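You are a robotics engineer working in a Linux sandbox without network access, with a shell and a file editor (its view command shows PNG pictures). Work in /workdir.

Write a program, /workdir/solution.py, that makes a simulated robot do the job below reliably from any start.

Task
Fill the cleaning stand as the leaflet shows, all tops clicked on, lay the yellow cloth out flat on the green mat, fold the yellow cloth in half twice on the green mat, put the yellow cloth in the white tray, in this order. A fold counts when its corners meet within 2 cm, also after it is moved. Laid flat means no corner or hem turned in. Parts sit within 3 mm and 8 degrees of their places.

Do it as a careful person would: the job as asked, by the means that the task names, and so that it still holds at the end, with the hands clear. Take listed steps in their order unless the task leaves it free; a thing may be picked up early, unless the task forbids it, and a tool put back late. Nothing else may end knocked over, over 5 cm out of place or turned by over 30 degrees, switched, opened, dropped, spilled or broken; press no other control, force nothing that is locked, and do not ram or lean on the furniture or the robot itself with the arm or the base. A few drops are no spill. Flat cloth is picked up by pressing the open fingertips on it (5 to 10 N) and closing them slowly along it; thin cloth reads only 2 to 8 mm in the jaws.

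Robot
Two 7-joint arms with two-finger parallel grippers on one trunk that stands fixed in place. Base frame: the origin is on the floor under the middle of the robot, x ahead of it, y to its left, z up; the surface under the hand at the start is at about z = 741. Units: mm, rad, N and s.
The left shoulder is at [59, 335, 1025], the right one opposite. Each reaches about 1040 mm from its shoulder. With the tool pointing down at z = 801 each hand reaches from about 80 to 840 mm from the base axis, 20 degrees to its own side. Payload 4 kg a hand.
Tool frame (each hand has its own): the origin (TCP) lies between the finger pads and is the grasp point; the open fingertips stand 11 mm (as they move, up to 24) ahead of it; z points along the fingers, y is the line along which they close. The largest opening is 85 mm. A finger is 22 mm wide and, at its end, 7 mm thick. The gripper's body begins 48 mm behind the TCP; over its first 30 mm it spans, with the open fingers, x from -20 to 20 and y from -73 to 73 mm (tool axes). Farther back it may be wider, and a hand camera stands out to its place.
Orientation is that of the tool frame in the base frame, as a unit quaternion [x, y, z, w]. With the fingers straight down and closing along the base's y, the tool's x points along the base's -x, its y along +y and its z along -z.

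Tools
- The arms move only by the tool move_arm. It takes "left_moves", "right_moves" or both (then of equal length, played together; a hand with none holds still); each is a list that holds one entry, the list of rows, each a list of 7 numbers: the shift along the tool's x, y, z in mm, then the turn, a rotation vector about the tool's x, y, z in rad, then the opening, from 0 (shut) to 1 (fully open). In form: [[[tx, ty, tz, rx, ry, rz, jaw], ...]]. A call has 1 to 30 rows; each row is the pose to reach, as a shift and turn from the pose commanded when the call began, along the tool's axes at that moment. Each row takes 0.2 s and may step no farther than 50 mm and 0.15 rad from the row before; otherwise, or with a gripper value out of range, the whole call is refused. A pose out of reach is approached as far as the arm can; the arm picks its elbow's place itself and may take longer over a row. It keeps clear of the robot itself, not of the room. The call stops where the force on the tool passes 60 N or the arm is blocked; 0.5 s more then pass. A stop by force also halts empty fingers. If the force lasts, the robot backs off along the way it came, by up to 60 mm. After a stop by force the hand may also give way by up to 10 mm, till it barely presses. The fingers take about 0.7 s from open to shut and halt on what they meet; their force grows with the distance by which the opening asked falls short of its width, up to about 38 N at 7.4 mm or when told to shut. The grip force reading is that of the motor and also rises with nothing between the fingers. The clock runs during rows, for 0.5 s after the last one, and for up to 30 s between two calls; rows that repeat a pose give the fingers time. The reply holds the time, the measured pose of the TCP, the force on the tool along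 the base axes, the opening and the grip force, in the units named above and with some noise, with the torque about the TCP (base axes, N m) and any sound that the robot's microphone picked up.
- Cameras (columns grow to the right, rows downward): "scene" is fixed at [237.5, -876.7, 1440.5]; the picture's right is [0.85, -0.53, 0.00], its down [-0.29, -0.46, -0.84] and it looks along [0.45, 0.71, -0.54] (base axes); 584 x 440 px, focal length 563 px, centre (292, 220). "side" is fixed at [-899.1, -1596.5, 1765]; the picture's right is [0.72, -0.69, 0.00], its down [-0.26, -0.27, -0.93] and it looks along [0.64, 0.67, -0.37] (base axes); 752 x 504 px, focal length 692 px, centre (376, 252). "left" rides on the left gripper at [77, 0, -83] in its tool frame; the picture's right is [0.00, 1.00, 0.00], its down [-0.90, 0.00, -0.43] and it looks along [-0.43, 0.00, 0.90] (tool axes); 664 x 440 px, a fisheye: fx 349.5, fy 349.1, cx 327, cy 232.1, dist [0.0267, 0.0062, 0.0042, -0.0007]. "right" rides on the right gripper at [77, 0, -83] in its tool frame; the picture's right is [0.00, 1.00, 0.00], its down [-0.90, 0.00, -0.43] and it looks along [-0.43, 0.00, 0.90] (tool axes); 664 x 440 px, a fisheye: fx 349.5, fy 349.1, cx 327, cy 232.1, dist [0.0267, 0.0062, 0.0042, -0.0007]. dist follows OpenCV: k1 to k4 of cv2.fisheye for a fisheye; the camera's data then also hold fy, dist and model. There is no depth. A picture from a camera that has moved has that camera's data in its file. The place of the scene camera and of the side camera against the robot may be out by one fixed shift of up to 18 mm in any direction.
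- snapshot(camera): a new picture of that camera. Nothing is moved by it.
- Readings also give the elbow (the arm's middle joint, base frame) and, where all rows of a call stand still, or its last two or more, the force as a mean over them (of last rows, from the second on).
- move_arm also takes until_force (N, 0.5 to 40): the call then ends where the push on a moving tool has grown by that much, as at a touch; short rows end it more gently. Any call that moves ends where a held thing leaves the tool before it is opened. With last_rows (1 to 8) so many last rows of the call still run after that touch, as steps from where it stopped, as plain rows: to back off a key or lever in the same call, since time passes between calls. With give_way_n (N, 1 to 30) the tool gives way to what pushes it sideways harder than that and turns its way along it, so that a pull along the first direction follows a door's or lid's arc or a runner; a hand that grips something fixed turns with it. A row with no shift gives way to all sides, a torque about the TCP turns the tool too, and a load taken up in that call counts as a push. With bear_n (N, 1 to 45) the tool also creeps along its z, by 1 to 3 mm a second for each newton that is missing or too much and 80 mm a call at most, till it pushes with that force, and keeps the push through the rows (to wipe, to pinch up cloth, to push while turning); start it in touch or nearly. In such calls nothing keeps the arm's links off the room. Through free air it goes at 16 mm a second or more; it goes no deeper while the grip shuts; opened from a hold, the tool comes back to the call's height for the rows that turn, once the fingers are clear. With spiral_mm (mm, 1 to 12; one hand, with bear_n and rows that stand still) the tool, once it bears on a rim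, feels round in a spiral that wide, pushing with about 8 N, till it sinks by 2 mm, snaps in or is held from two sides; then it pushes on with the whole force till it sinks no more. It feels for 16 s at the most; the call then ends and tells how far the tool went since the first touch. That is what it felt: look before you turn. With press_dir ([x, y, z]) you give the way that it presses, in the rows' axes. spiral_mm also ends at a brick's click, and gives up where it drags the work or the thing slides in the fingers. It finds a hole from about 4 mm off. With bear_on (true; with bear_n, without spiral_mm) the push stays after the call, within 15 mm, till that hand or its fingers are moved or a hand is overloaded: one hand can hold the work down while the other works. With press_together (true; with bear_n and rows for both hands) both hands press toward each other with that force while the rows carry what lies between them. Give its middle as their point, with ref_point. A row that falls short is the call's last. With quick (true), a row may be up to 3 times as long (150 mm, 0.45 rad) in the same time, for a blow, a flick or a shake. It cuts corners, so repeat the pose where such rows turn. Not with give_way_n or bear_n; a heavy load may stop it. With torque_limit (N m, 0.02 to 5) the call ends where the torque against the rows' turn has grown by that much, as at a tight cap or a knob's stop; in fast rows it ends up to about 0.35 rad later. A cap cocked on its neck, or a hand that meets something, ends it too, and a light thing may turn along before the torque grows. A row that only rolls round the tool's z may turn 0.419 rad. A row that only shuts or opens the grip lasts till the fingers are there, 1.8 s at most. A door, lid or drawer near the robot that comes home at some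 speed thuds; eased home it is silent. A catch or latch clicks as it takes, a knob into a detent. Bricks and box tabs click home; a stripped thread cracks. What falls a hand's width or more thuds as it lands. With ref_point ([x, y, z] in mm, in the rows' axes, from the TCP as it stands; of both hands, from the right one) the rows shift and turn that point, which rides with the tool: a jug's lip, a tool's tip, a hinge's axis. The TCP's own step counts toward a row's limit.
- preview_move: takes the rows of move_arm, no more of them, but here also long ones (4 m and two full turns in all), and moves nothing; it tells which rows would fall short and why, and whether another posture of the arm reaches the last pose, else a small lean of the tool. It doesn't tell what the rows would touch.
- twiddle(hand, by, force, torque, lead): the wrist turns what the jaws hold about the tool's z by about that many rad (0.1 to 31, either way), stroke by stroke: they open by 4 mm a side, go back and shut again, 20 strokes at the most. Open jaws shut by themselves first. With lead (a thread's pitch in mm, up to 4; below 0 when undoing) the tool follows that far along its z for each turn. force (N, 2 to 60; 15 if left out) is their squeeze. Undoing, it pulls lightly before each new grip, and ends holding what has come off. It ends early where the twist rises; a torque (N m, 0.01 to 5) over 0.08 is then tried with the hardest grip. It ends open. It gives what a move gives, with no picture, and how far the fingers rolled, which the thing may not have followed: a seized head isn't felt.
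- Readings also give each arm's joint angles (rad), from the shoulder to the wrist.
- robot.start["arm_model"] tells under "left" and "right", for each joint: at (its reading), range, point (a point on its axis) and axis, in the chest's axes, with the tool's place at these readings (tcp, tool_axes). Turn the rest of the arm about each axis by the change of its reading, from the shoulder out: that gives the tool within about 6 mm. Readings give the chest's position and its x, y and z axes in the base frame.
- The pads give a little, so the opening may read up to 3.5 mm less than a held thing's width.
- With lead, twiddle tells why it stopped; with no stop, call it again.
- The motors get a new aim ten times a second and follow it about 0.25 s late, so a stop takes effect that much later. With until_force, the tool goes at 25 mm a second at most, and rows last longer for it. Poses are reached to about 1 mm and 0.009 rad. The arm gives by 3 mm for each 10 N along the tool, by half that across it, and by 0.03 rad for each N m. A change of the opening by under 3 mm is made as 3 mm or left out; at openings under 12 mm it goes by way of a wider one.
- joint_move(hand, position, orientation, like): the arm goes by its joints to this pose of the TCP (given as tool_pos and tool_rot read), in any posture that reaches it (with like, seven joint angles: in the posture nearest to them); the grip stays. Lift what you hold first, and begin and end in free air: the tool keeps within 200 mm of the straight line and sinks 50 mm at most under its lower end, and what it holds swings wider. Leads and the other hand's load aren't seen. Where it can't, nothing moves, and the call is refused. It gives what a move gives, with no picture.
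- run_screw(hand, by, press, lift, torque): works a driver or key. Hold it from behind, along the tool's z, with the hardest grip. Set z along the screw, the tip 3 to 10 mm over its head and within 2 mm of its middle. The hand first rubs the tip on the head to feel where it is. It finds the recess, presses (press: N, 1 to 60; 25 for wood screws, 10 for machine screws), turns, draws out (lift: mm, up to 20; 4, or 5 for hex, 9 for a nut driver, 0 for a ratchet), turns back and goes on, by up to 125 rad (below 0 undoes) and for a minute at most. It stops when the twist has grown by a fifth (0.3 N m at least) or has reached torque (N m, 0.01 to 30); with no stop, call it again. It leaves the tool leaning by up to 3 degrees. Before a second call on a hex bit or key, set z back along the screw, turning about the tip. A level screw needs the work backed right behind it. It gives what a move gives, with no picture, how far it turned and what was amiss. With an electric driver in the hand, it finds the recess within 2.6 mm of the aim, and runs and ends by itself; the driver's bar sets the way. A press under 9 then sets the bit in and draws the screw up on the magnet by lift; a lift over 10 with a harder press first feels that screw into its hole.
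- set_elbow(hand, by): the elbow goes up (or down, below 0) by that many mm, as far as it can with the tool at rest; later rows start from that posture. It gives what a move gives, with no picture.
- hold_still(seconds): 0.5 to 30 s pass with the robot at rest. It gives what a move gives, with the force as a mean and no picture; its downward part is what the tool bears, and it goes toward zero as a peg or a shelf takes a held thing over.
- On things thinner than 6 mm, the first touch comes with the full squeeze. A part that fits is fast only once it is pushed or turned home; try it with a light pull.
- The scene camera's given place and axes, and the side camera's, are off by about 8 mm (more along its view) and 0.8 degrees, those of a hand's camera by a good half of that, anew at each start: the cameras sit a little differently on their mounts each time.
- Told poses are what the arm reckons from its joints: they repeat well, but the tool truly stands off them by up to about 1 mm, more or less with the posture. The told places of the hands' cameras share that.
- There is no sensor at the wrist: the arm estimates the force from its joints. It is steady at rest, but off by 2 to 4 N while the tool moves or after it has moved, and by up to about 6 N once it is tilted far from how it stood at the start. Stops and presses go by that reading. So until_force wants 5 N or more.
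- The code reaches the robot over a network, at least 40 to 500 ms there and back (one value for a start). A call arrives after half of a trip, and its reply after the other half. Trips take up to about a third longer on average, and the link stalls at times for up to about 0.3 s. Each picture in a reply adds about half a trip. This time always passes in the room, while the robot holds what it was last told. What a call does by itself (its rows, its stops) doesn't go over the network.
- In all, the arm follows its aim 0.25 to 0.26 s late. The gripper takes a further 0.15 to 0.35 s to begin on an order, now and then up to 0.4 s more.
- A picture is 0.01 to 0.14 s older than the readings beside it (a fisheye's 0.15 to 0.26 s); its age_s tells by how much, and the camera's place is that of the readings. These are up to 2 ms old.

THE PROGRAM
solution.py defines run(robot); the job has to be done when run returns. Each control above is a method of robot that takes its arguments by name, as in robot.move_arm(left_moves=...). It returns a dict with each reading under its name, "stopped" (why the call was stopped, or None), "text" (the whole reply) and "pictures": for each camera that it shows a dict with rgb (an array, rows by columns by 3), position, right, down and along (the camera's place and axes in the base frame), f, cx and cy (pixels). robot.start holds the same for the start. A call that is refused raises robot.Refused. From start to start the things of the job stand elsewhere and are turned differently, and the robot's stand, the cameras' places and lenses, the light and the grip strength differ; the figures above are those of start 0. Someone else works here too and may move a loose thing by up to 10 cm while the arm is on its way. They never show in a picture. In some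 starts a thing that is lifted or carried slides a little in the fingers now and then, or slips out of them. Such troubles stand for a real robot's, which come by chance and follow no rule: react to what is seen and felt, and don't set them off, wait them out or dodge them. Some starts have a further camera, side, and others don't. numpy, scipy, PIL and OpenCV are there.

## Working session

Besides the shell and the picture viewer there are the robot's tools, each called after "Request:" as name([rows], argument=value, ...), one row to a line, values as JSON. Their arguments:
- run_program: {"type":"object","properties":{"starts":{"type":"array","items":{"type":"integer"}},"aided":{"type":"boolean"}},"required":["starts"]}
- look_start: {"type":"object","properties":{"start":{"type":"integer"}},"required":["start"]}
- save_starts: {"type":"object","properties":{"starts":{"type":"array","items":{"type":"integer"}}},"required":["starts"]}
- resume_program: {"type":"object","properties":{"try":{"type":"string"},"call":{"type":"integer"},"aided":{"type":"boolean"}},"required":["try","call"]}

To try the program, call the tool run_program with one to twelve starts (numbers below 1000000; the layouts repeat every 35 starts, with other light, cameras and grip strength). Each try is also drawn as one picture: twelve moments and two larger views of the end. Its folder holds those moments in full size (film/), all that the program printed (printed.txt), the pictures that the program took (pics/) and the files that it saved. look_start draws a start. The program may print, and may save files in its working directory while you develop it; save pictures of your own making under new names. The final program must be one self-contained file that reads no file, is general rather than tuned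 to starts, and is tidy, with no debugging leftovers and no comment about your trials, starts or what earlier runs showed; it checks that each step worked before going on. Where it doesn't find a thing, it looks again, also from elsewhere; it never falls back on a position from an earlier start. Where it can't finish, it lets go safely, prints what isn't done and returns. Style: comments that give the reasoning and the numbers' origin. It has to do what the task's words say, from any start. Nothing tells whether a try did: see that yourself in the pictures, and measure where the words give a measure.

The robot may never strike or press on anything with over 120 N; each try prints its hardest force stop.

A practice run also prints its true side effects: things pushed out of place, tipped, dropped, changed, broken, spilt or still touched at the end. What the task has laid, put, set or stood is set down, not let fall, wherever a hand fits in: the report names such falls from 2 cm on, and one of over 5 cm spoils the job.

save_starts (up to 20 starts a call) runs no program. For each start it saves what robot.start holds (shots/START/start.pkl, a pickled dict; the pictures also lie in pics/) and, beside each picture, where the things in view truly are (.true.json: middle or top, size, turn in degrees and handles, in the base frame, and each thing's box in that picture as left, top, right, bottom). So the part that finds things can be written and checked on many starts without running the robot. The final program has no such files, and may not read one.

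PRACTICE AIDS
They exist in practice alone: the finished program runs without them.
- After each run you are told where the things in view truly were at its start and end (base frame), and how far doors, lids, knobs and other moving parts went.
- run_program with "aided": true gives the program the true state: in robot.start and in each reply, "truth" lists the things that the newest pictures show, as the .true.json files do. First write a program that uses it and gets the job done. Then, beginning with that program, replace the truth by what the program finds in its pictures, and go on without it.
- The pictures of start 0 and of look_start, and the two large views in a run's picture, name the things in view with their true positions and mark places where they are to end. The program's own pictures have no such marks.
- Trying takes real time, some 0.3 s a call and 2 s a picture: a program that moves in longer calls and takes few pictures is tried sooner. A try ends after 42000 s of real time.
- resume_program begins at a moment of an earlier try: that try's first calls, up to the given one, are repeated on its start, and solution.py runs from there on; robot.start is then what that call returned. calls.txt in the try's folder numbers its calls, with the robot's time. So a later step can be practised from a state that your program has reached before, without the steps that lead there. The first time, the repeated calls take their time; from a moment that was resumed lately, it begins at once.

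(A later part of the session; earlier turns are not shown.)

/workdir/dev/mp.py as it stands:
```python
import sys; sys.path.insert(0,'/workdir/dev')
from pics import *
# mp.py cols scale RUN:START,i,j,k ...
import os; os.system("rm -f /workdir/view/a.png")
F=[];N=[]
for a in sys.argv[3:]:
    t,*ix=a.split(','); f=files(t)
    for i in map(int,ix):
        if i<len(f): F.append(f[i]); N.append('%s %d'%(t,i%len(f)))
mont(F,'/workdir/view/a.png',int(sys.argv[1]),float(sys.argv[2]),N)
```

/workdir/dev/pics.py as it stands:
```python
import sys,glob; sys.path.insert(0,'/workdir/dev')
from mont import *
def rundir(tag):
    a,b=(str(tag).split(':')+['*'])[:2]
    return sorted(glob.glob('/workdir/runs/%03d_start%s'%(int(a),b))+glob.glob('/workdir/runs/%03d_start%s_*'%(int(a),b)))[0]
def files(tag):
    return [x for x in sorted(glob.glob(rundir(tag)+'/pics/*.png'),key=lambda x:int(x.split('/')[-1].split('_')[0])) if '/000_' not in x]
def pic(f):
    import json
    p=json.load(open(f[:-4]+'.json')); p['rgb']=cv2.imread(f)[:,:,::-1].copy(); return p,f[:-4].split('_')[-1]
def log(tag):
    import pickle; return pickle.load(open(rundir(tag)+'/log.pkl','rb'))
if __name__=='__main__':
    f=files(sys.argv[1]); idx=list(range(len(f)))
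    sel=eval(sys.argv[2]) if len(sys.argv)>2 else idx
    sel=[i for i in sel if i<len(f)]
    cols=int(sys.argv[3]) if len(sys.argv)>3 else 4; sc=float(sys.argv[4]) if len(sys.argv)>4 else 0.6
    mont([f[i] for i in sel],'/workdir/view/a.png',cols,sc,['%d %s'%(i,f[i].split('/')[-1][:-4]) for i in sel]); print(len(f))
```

```bash
cd /workdir && ls runs | sed 's/_start.*//' | uniq -c | awk '$1>1{printf "%s:%s ",$2,$1}'; echo; for r in 29 30 31; do echo run $r; python3 dev/cs.py $r | cut -c1-260; done
```

```text
006:4 008:3 009:6 010:6 012:4 013:4 014:2 020:4 021:5 022:5 031:10 048:12 
run 29
0: | .99#0 | 1.01#3 FLAT P2.4/2.4 | .51#11 Eleft | .33#16 r0.0 r0.0 r2.0 l2.4 EXC <run_path>.Trouble: the cloth is not in the fingers
run 30
0: .51#0 Eright Eright .48#7 Eright Eright .47#14 Eright Eright
run 31
1: | .26#14 r2.3 l2.0 .53#25 P2.3 .56#29 P5.9 .29#33 P5.6 .22#37 | .25#38 r2.0 l2.0 .46#48 P2.3 .60#52 !(a hand stays 37 mm short of its aim) | .63#53 r0.0 r2.3 l2.0 .50#65 P2.3 .48#69 P2.0 .35#73 P2.6 .20#77 | .22#78 r1.7 l2.0 .43#90 P4.3 .28#94 P5.0 .20#98 P
2: | .28#14 r8.4 l2.0 .45#26 P2.0 .92#30 | .93#31 P2.3/3.5 | .98#39 FLAT P2.3/2.3 | .51#47 d50 Eleft | .26#52 oh511 Eright | .25#61 oh9 !(the cloth is out of reach) | .25#64 oh7 !(the cloth is out of reach) | .25#67 oh7 !(the cloth is out of reach) | .25#70 oh
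3: | .25#14 r2.4 l2.0 .47#25 P2.0 .84#29 | .97#30 P2.4/2.4 | .99#38 FLAT P2.4/2.4 | .51#46 d30 Eleft | .27#51 oh381 Eright | .26#60 oh-15 DONE
5: | .23#14 r2.4 l1.9 .49#26 P4.8 .40#30 P3.2 .22#34 P4.0 .27#38 | .33#39 r0.0 r1.6 l1.9 .43#53 P1.9 .70#57 | .75#58 P2.4/6.4 | .89#66 .89#67 P2.4/2.4 | .74#73 P2.4/2.4 | .98#81 .99#82 FLAT P2.4/2.4 | .51#90 d40 Eleft !(eft elbow would come too near the wall) 
10: | .23#14 r2.0 l2.0 .43#24 P2.0 .64#28 !(a hand stays 37 mm short of its aim) | .67#29 r0.0 r2.0 l2.0 .40#43 P2.0 .54#47 P2.3 .33#51 P2.0 .25#55 | .27#56 r2.0 l7.9 .41#66 P2.3 .73#70 | .80#71 P2.3/2.3 | .88#79 P2.9/4.0 | .80#87 P2.9/4.0 | .68#93 P2.3/2.9 | 
11: | .23#14 r2.5 l2.1 .47#25 P2.5 .83#29 | .97#30 P2.5/3.2 | .99#38 FLAT P2.5/2.5 | .51#46 d30 Eleft | .30#51 r0.0 r0.0 r1.5 l3.2 .20#68 P2.5 .22#72 P4.4 .22#76 P3.6 .31#80 | .35#81 r2.9 l1.5 .30#94 P2.5 .23#98 P4.4 .26#102 P9.1 .26#106 | .31#107 r2.1 !(comma
17: | .29#14 r2.1 l2.1 .45#24 P2.1 .91#28 | .92#29 P2.3/5.2 | .97#37 P3.6/2.3 | .74#43 P2.3/3.1 | .99#51 FLAT P2.3/2.3 | .50#59 d30 Eleft | .31#64 r0.0 r0.0 r2.9 l3.1 .21#81 P3.1 .20#85 P6.0 .16#89 P0.5 !(commanded pose is now the measured one) | .24#92 r7.5 l
21: | .23#14 r2.8 l2.0 .24#26 P7.2 .29#30 P3.2 .74#34 | .75#35 P8.8/2.4 | .98#43 FLAT P2.4/2.4 | .50#51 d50 Eleft !(eft elbow would come too near the wall) EXC n_path>.Trouble: the left elbow would come too near the wall EXC n_path>.Trouble: the left elbow wou
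24: | .29#14 r1.1 l1.9 .47#24 P3.4 .37#28 P3.4 .26#32 P2.3 .25#36 | .27#37 r1.9 l1.9 .52#48 P2.3 .68#52 !(a hand stays 45 mm short of its aim) | .69#53 P8.0/2.7 | .98#61 FLAT P2.3/2.3 | .51#69 d50 Eleft !(eft elbow would come too near the wall) EXC n_path>.Tro
25: | .27#14 r2.3 l2.0 .46#24 P3.2 .35#28 P3.2 .24#32 P4.9 .20#36 | .23#37 r2.0 l2.0 .44#48 P2.3 .59#52 !(a hand stays 23 mm short of its aim) | .62#53 r3.2 l2.0 .32#66 P2.3 .66#70 !(a hand stays 40 mm short of its aim) | .69#71 P2.9/2.9 | .91#79 P2.9/2.9 | .8
```

```bash
cd /workdir/dev && cat top.py && python3 top.py 6 300 48:1,72,78,84,90,96,123 48:2,122,128,134,140,146,31 48:12,42,48,54,60,66,83 48:34,32,45,51,57,63,80
```

```text
from t_cal import *
import re,ast
# top.py COLS SIZE RUN:START,i,j  -> rectified top views centred on the cloth, true corners (red), next touch points (blue)
cols,S=int(sys.argv[1]),int(sys.argv[2]); T=[]
for a in sys.argv[3:]:
    tag,*ix=a.split(','); R=load(tag); L=open(rundir(tag)+'/debug.txt').read().split('\n'); off=0 if 'mat [' not in ''.join(L[:3]).replace('true mat','') else 1
    for i in ix:
        V=R.view(int(i))
        try: P=Patch(V,R.mat); c=P.box()[0]; ar=P.area/297**2
        except Trouble: c=np.zeros(3); ar=0
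        u,v=np.meshgrid(np.linspace(210,-210,S),np.linspace(210,-210,S))
        g=c+np.dstack([v,u,0*u+1.5])
        im=np.ascontiguousarray(sample(V.rgb,V.project(R.mat.to_base(g)))[...,::-1]).astype(np.float32)
        im=np.clip(im+2.5*(im-cv2.GaussianBlur(im,(0,0),4))*(np.abs(im-cv2.GaussianBlur(im,(0,0),4)).max(axis=2,keepdims=True)<25),0,255).astype(np.uint8)
        px=lambda p:(int((210-(p[1]-c[1]))*S/420),int((210-(p[0]-c[0]))*S/420))
        k=[n for n,l in enumerate(L) if '|p%d] CLOTH  ['%(int(i)+off) in l]; txt=''
        if k:
            for n,p in enumerate(ast.literal_eval(re.search(r'\[\[.*\]\]',L[k[0]]).group())): cv2.circle(im,px(p),3,(0,0,255),-1); cv2.putText(im,str(n),px(p),0,0.4,(0,0,200),1)
            for l in L[k[0]+1:]:
                if ' patch ' in l: txt+=' ->'+l.split()[3]; break
                if m:=re.search(r'felt \w+ \[(.*?)\]',l): cv2.circle(im,px([float(x) for x in m[1].split()]),3,(255,0,0),-1)
                if 'pinched' in l: txt+=' '+'/'.join(re.findall(r"(?:right|left)'?,? ([\d.]+)",l))
        cv2.putText(im,'%s %s %.2f'%(tag,i,ar),(3,14),0,0.45,(0,0,255),1); cv2.putText(im,txt,(3,S-6),0,0.45,(0,0,255),1); T.append(im)
while len(T)%cols: T.append(0*T[0])
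cv2.imwrite('/workdir/view/a.png',np.vstack([np.hstack(T[k:k+cols]) for k in range(0,len(T),cols)]))
```

View /workdir/view/a.png

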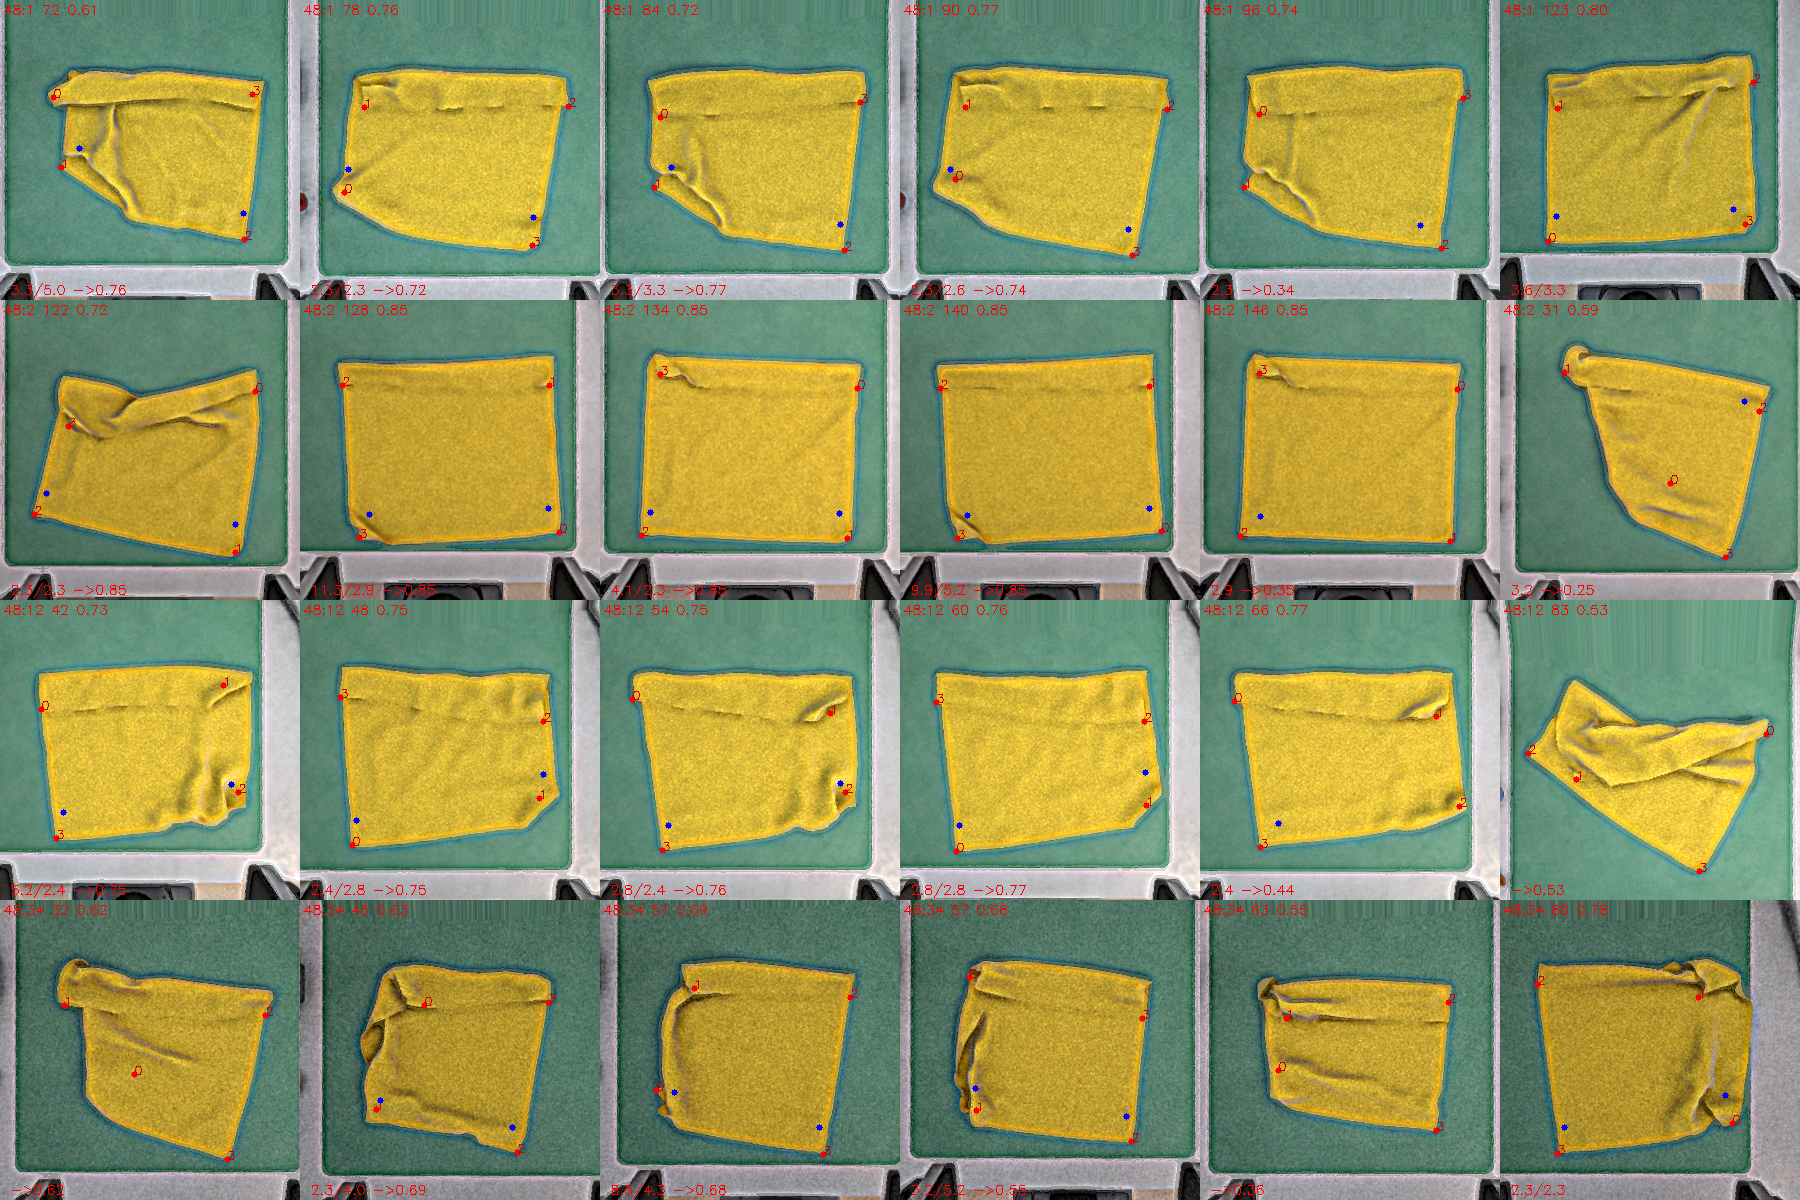

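```bash
cd /workdir/dev && python3 top.py 6 300 48:2,27,85,89,102,106,118 48:3,29,36,47,54,117,121 48:18,37,47,71,120,142,186 48:21,28,41,48,61,71 48:34,28 48:8,50,67,98,135 48:12,79 48:29,28
```

```text
(no output)
```

View /workdir/view/a.png

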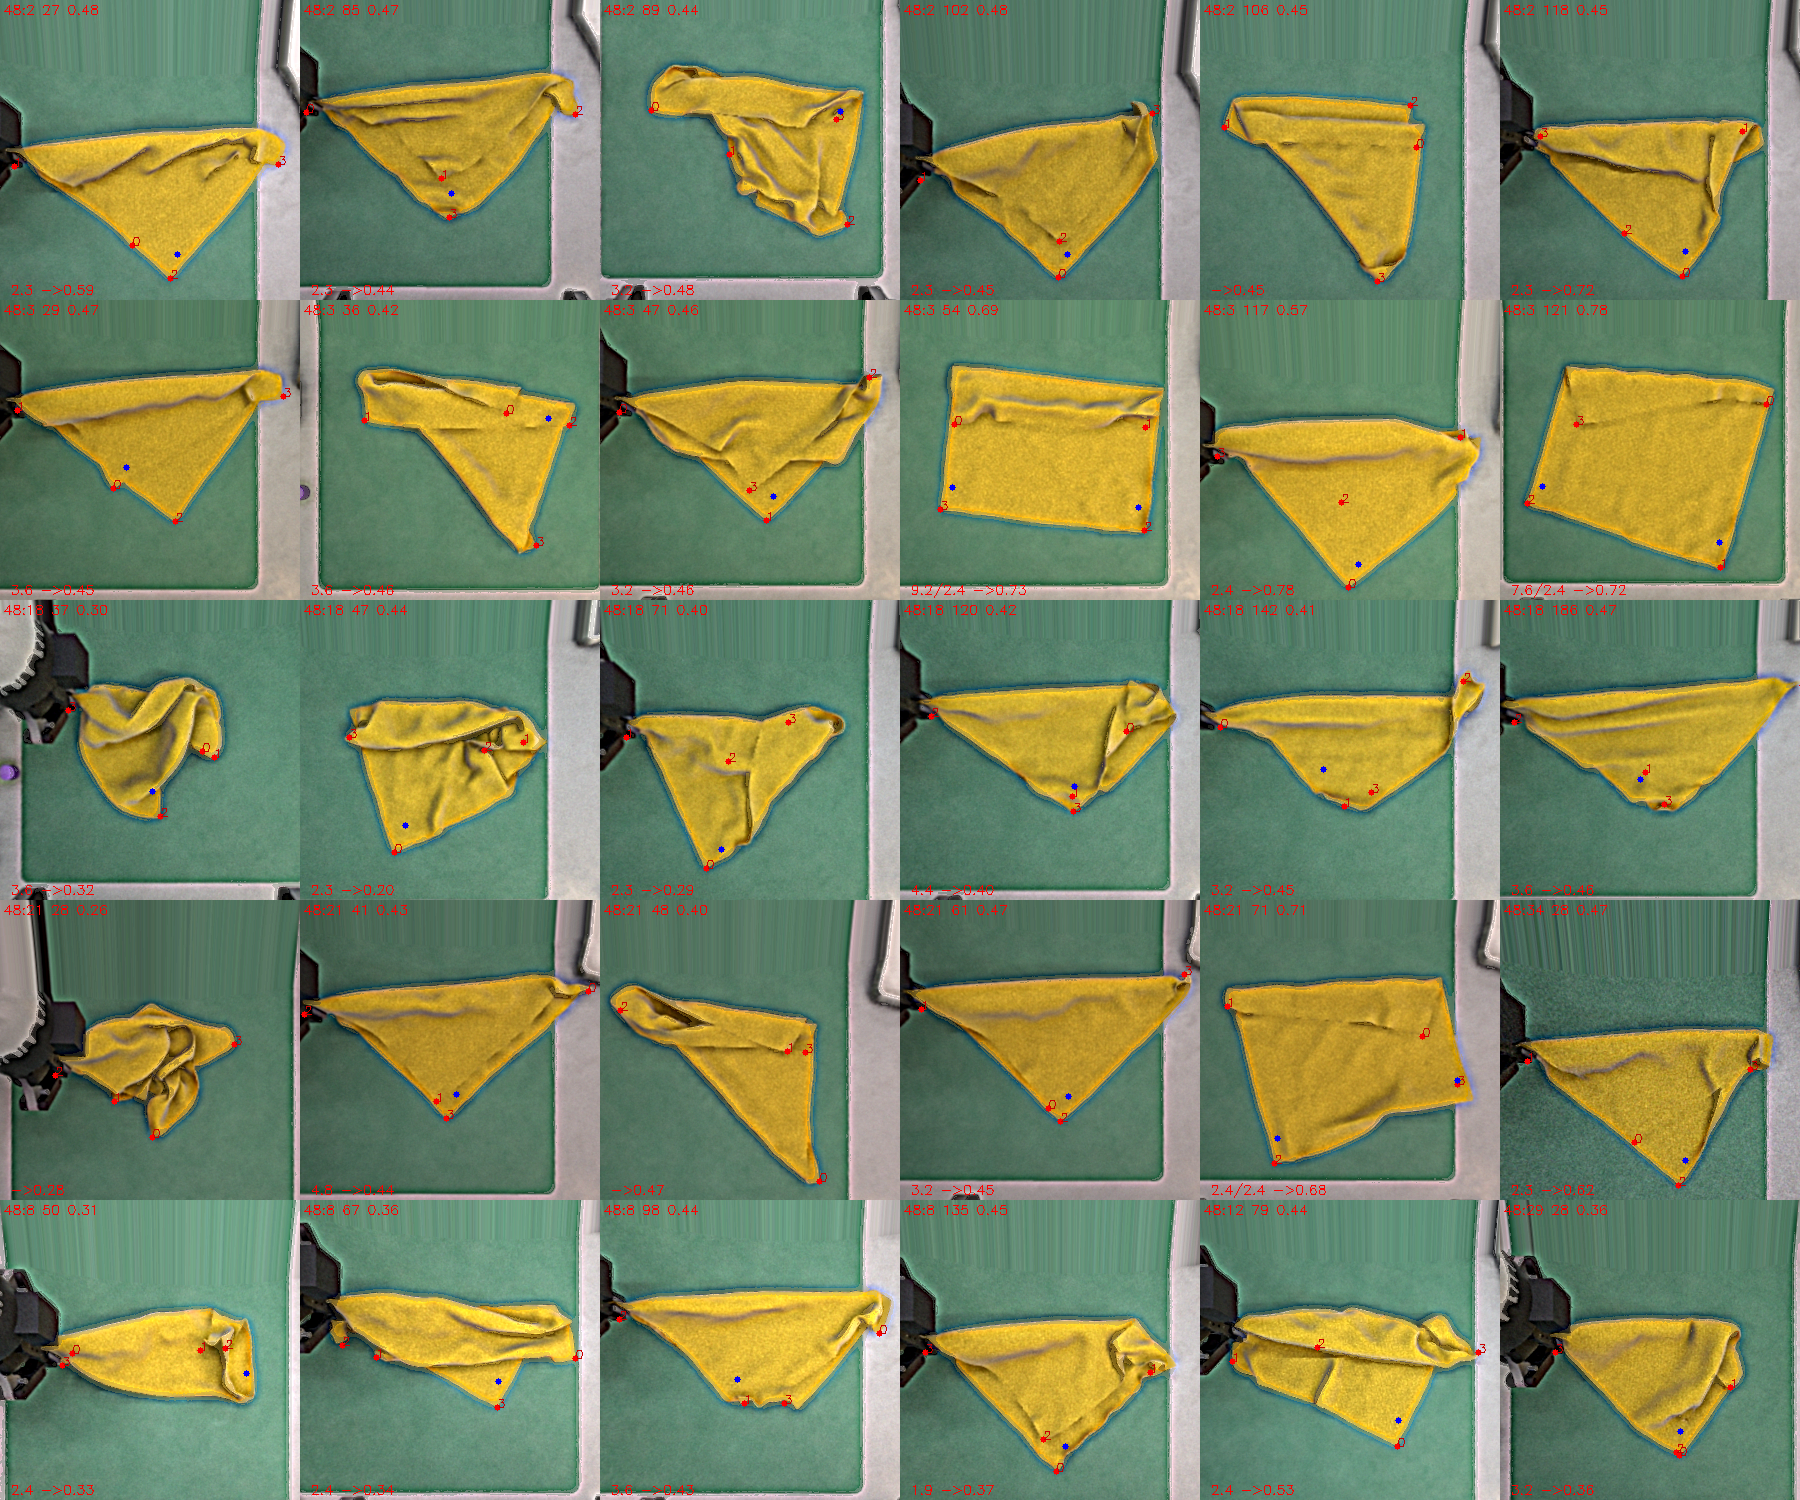

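```bash
cd /workdir && for s in 2 34 17 24 25 1; do echo "## $s"; grep -n "hang \|widen\|abreast" runs/048_start$s/debug.txt | sed -n 1,6p | cut -d' ' -f2- | sed 's/  */ /g' | cut -c1-130; done; cd dev; python3 mp.py 3 1.0 48:2,30 48:34,31 48:17,29 48:3,35 48:2,105 48:21,47
```

```text
## 2
widen 0.0 136.64232816559573 136.64232816559573
abreast 137.12339861926458 [ 0.8 -0.9 -1.2] [-0.7 1.6 -0.2]
CLOTH hang [[-271, -22, 164], [-247, 140, 297], [-285, -75, 111], [-244, -142, 266]] 0.19 t 245.2
widen 126.5 120.4235821119852 126.48616005407264
abreast 126.48616005407264 [-1.1 -1. -0.5] [-0.2 1.4 -1. ]
CLOTH hang [[-239, -6, 144], [-244, 138, 315], [-248, -150, 296], [-204, -111, 63]] 0.14 t 290.8
## 34
widen 0.0 154.18494675528873 154.18494675528873
abreast 154.62368827956686 [ 1.3 -1.4 1. ] [ 0.9 1. -1.4]
CLOTH hang [[-266, -20, 163], [-246, 136, 279], [-274, -67, 101], [-253, -184, 263]] 0.17 t 275.3
widen 126.5 121.12798372029492 126.095116990967
abreast 126.095116990967 [ 0. -1.1 1.1] [ 0.2 1.1 -1.1]
CLOTH hang [[-229, 37, 130], [-253, 132, 301], [-246, -147, 298], [-210, -106, 65]] 0.16 t 324.4
## 17
widen 0.0 145.79154940775894 145.79154940775894
abreast 145.8215415624234 [ 2.1 -1.8 -0.5] [0.7 0.9 0.1]
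CLOTH hang [[-332, -20, 198], [-238, 141, 282], [-249, -70, 97], [-271, -159, 288]] 0.22 t 263.0
widen 126.5 92.25559298064162 126.07239435798517
abreast 126.07239435798517 [ 0.8 -3.2 -0.5] [0.7 3.2 0.3]
CLOTH hang [[-243, -139, 295], [-227, 137, 308], [-265, 127, 58], [-243, -154, 59]] 0.08 t 319.8
## 24
widen 0.0 148.42193381903073 148.42193381903073
abreast 148.42106195200034 [ 1.4 -1.3 0.9] [-0.4 0.3 0.7]
CLOTH hang [[-257, 1, 150], [-243, 143, 283], [-251, -82, 110], [-268, -156, 291]] 0.15 t 264.9
widen 126.5 84.75591874990965 126.25312664008571
abreast 126.25312664008571 [-1.1 -1.4 0.6] [0.3 2.1 0.1]
CLOTH hang [[-242, -138, 295], [-230, 140, 312], [-272, 123, 57], [-248, -159, 60]] 0.08 t 316.5
## 25
widen 0.0 142.9455700458773 142.9455700458773
abreast 142.57493369326662 [ 0. -4.1 1.1] [ 0.6 0.7 -1.2]
CLOTH hang [[-278, 4, 169], [-242, 139, 276], [-329, -84, 148], [-251, -146, 270]] 0.21 t 231.0
widen 126.5 82.89646086797691 125.47734035783436
abreast 125.47734035783436 [-0.2 -4.9 2. ] [-1.2 2.4 -0.5]
CLOTH hang [[-240, -123, 309], [-229, 136, 307], [-253, 98, 45], [-236, -179, 77]] 0.09 t 279.8
## 1
widen 0.0 148.9950022616133 148.9950022616133
abreast 149.03850347417946 [-0.6 1.7 -0.6] [ 0.1 1.9 -0.7]
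CLOTH hang [[-276, -34, 152], [-248, 140, 290], [-251, -69, 91], [-254, -156, 282]] 0.18 t 266.9
widen 126.5 117.05934189844918 126.10292709847621
abreast 126.10292709847621 [-0.2 0.8 -2.3] [ 0. 2.5 -0.9]
CLOTH hang [[-248, 144, 125], [-244, 138, 311], [-247, -150, 296], [-219, -120, 60]] 0.13 t 319.5
```

View /workdir/view/a.png

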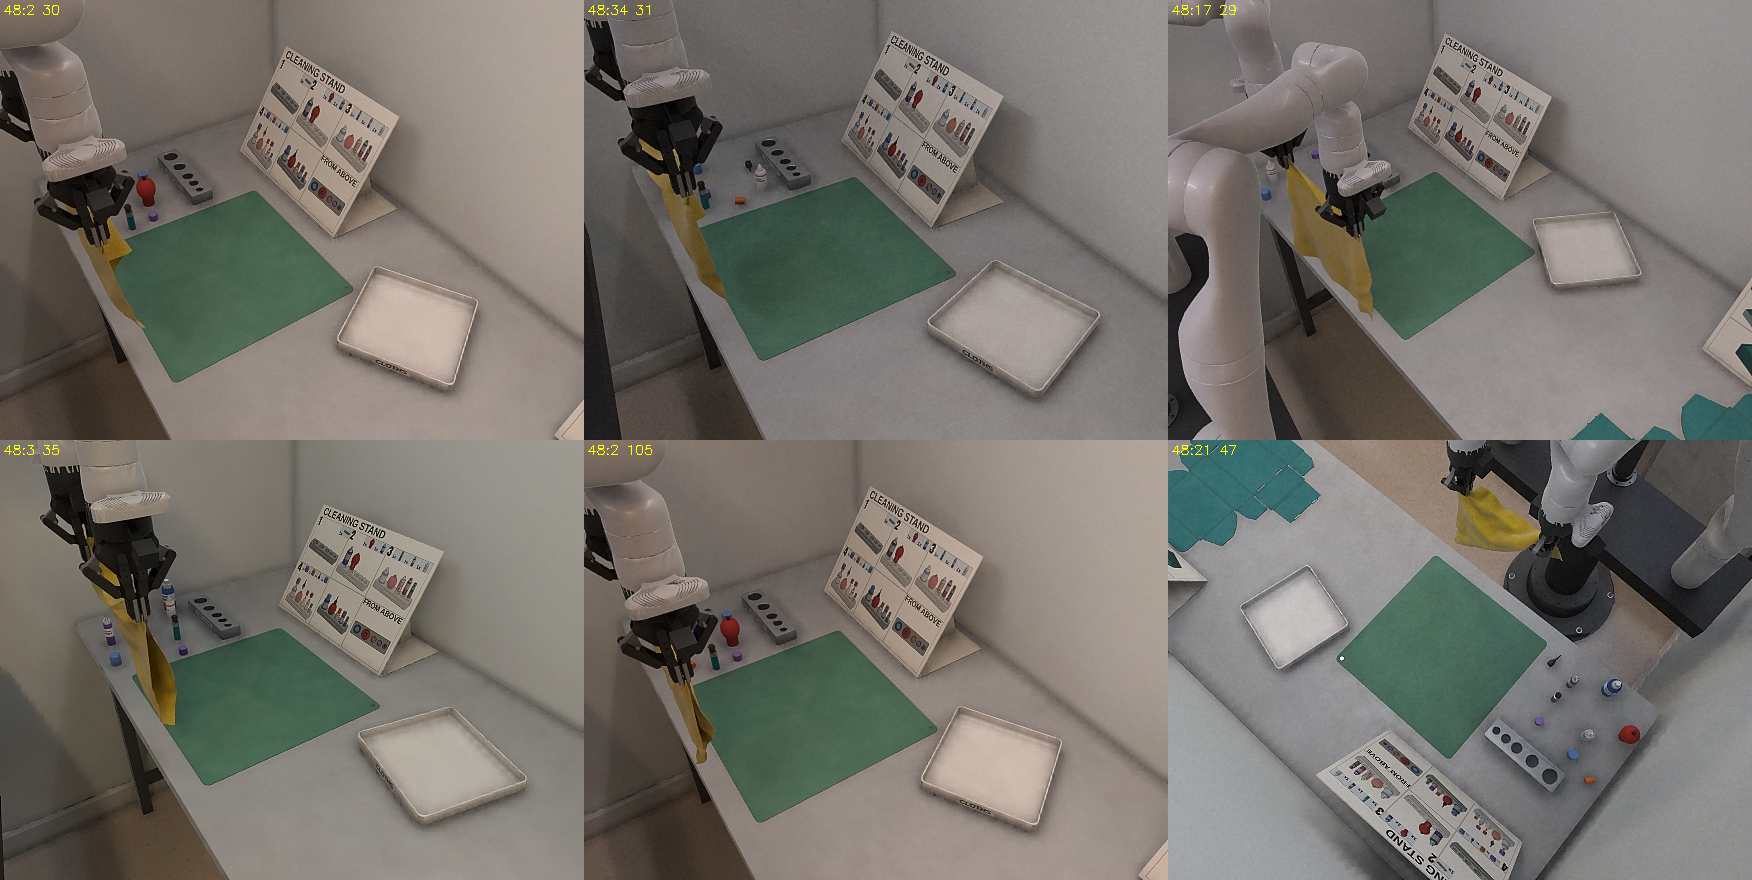

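```bash
cd /workdir/dev; python3 mp.py 3 1.0 48:2,130 48:12,43 48:12,49 48:1,80 48:1,86 48:34,47
```

```text
(no output)
```

View /workdir/view/a.png

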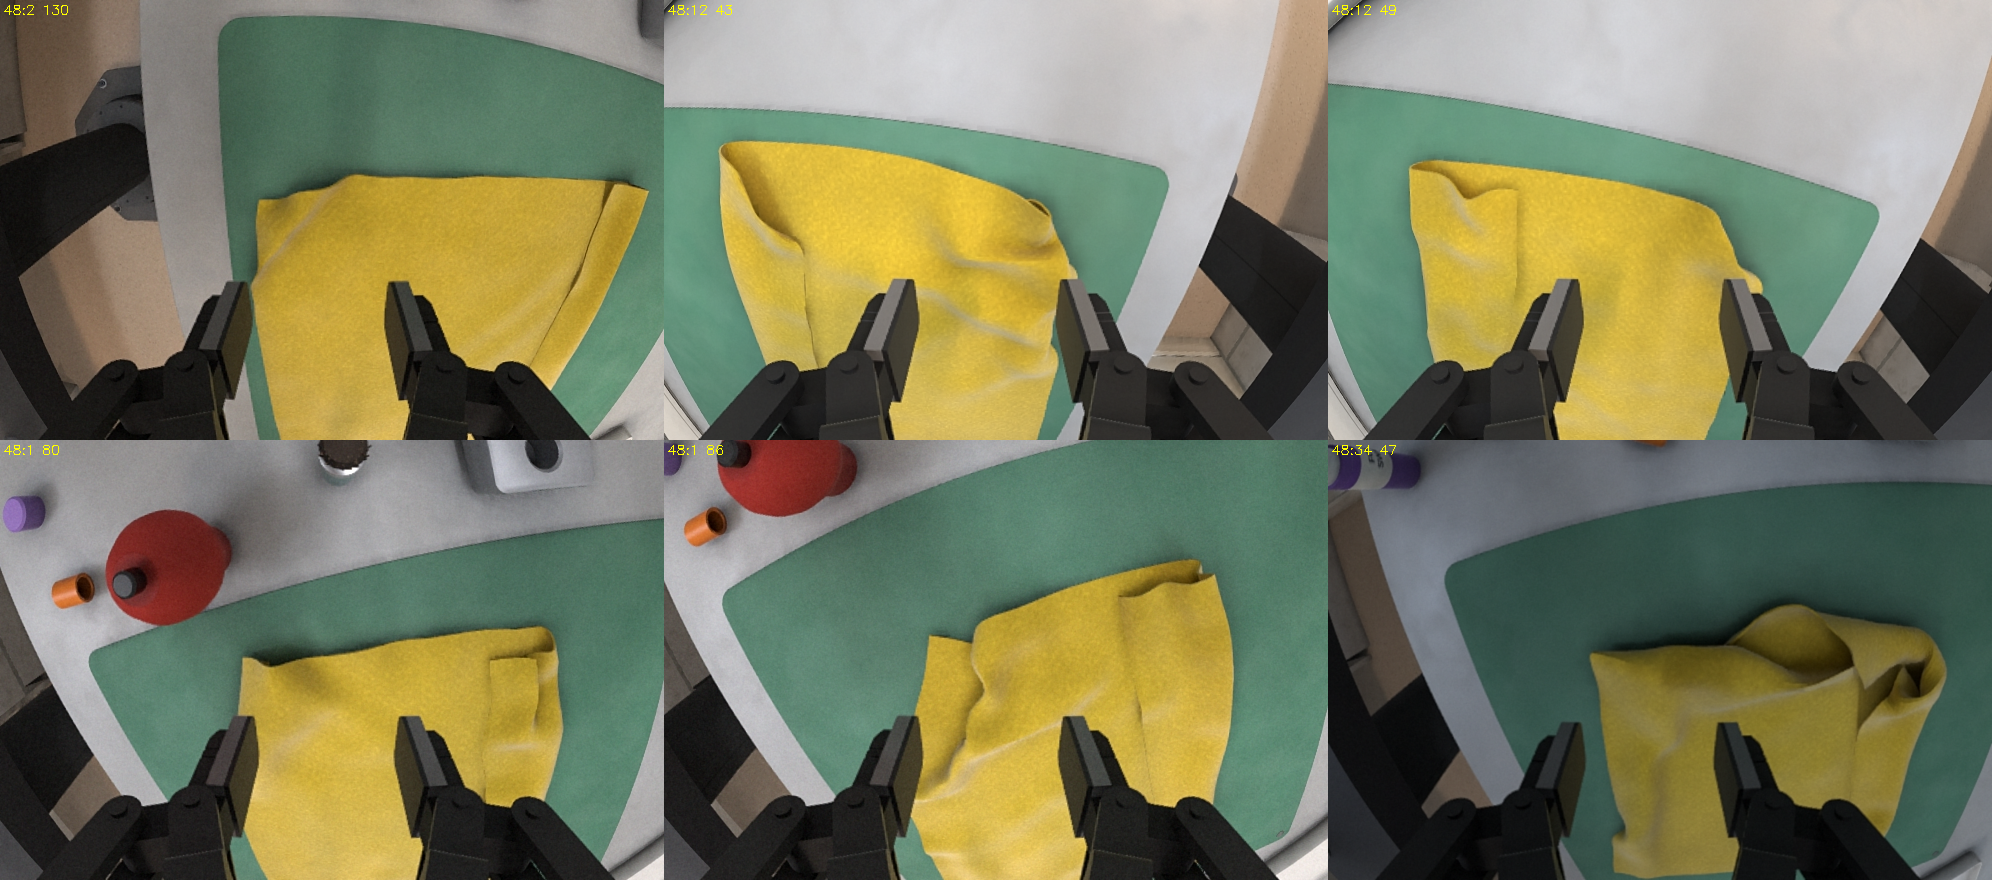

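```bash
cd /workdir/dev; sed -i "s/if m:=re.search(r'felt \\\\w+ /if m:=re.search(r'(?:felt \\\\w+|shut right) /" top.py; grep -n "shut right" top.py | cut -c1-120; python3 top.py 6 300 48:1,16 48:2,16 48:3,16 48:8,16 48:12,16 48:17,16 48:18,16 48:21,16 48:24,16 48:25,16 48:29,16 48:34,16; cp ../view/a.png ../view/b.png; cd ..; for s in 1 2 3 8 12 17 18 21 24 25 29 34; do echo -n "$s: "; grep -m1 "lowest" runs/048_start$s/debug.txt | sed 's/np.float64//g; s/  */ /g' | cut -c1-110; done; cd dev;  python3 mp.py 4 0.7 48:8,21 48:12,21 48:18,21 48:21,19 48:1,19 48:17,19 48:29,21 48:25,19
```

```text
21:                if m:=re.search(r'(?:felt \w+|shut right) \[(.*?)\]',l): cv2.circle(im,px([float(x) for x in m[1].spl
1: [93|p27] lowest {-1.6: (66.0), -0.9: (63.0), -0.2: (51.0), 0.5: (33.0)} 164.0 [ -60.94 -159.96 188. ]
2: [89|p25] lowest {-1.6: (42.0), -0.9: (15.0)} 186.0 [ -73.45 -189.73 212. ]
3: [93|p27] lowest {-1.6: (45.0), -0.9: (63.0), -0.2: (66.0), 0.5: (42.0)} 170.0 [-101.98 -186.76 200. ]
8: [150|p35] lowest {-1.6: (63.0), -0.9: (63.0), -0.2: (51.0), 0.5: (63.0)} 304.0 [ 11.13 -222.28 328. ]
12: [151|p36] lowest {-1.6: (33.0)} 192.0 [ -90.02 -121.21 226. ]
17: [87|p24] lowest {-1.6: (33.0)} 176.0 [ -55.63 -258.91 194. ]
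18: [96|p26] lowest {-1.6: (36.0)} 328.0 [ -78.59 -245.18 342. ]
21: [91|p26] lowest {-1.6: (51.0), -0.9: (48.0), -0.2: (24.0)} 306.0 [-107.59 -146.66 342. ]
24: [87|p24] lowest {-1.6: (36.0)} 160.0 [-50.3 -87.21 190. ]
25: [87|p24] lowest {-1.6: (33.0)} 174.0 [-141.68 -222.4 204. ]
29: [96|p26] lowest {-1.6: (26.999999999999996)} 270.0 [ 14.51 -19.42 278. ]
34: [91|p26] lowest {-1.6: (66.0), -0.9: (48.0), -0.2: (36.0)} 162.0 [ 8.32 -248.68 180. ]
```

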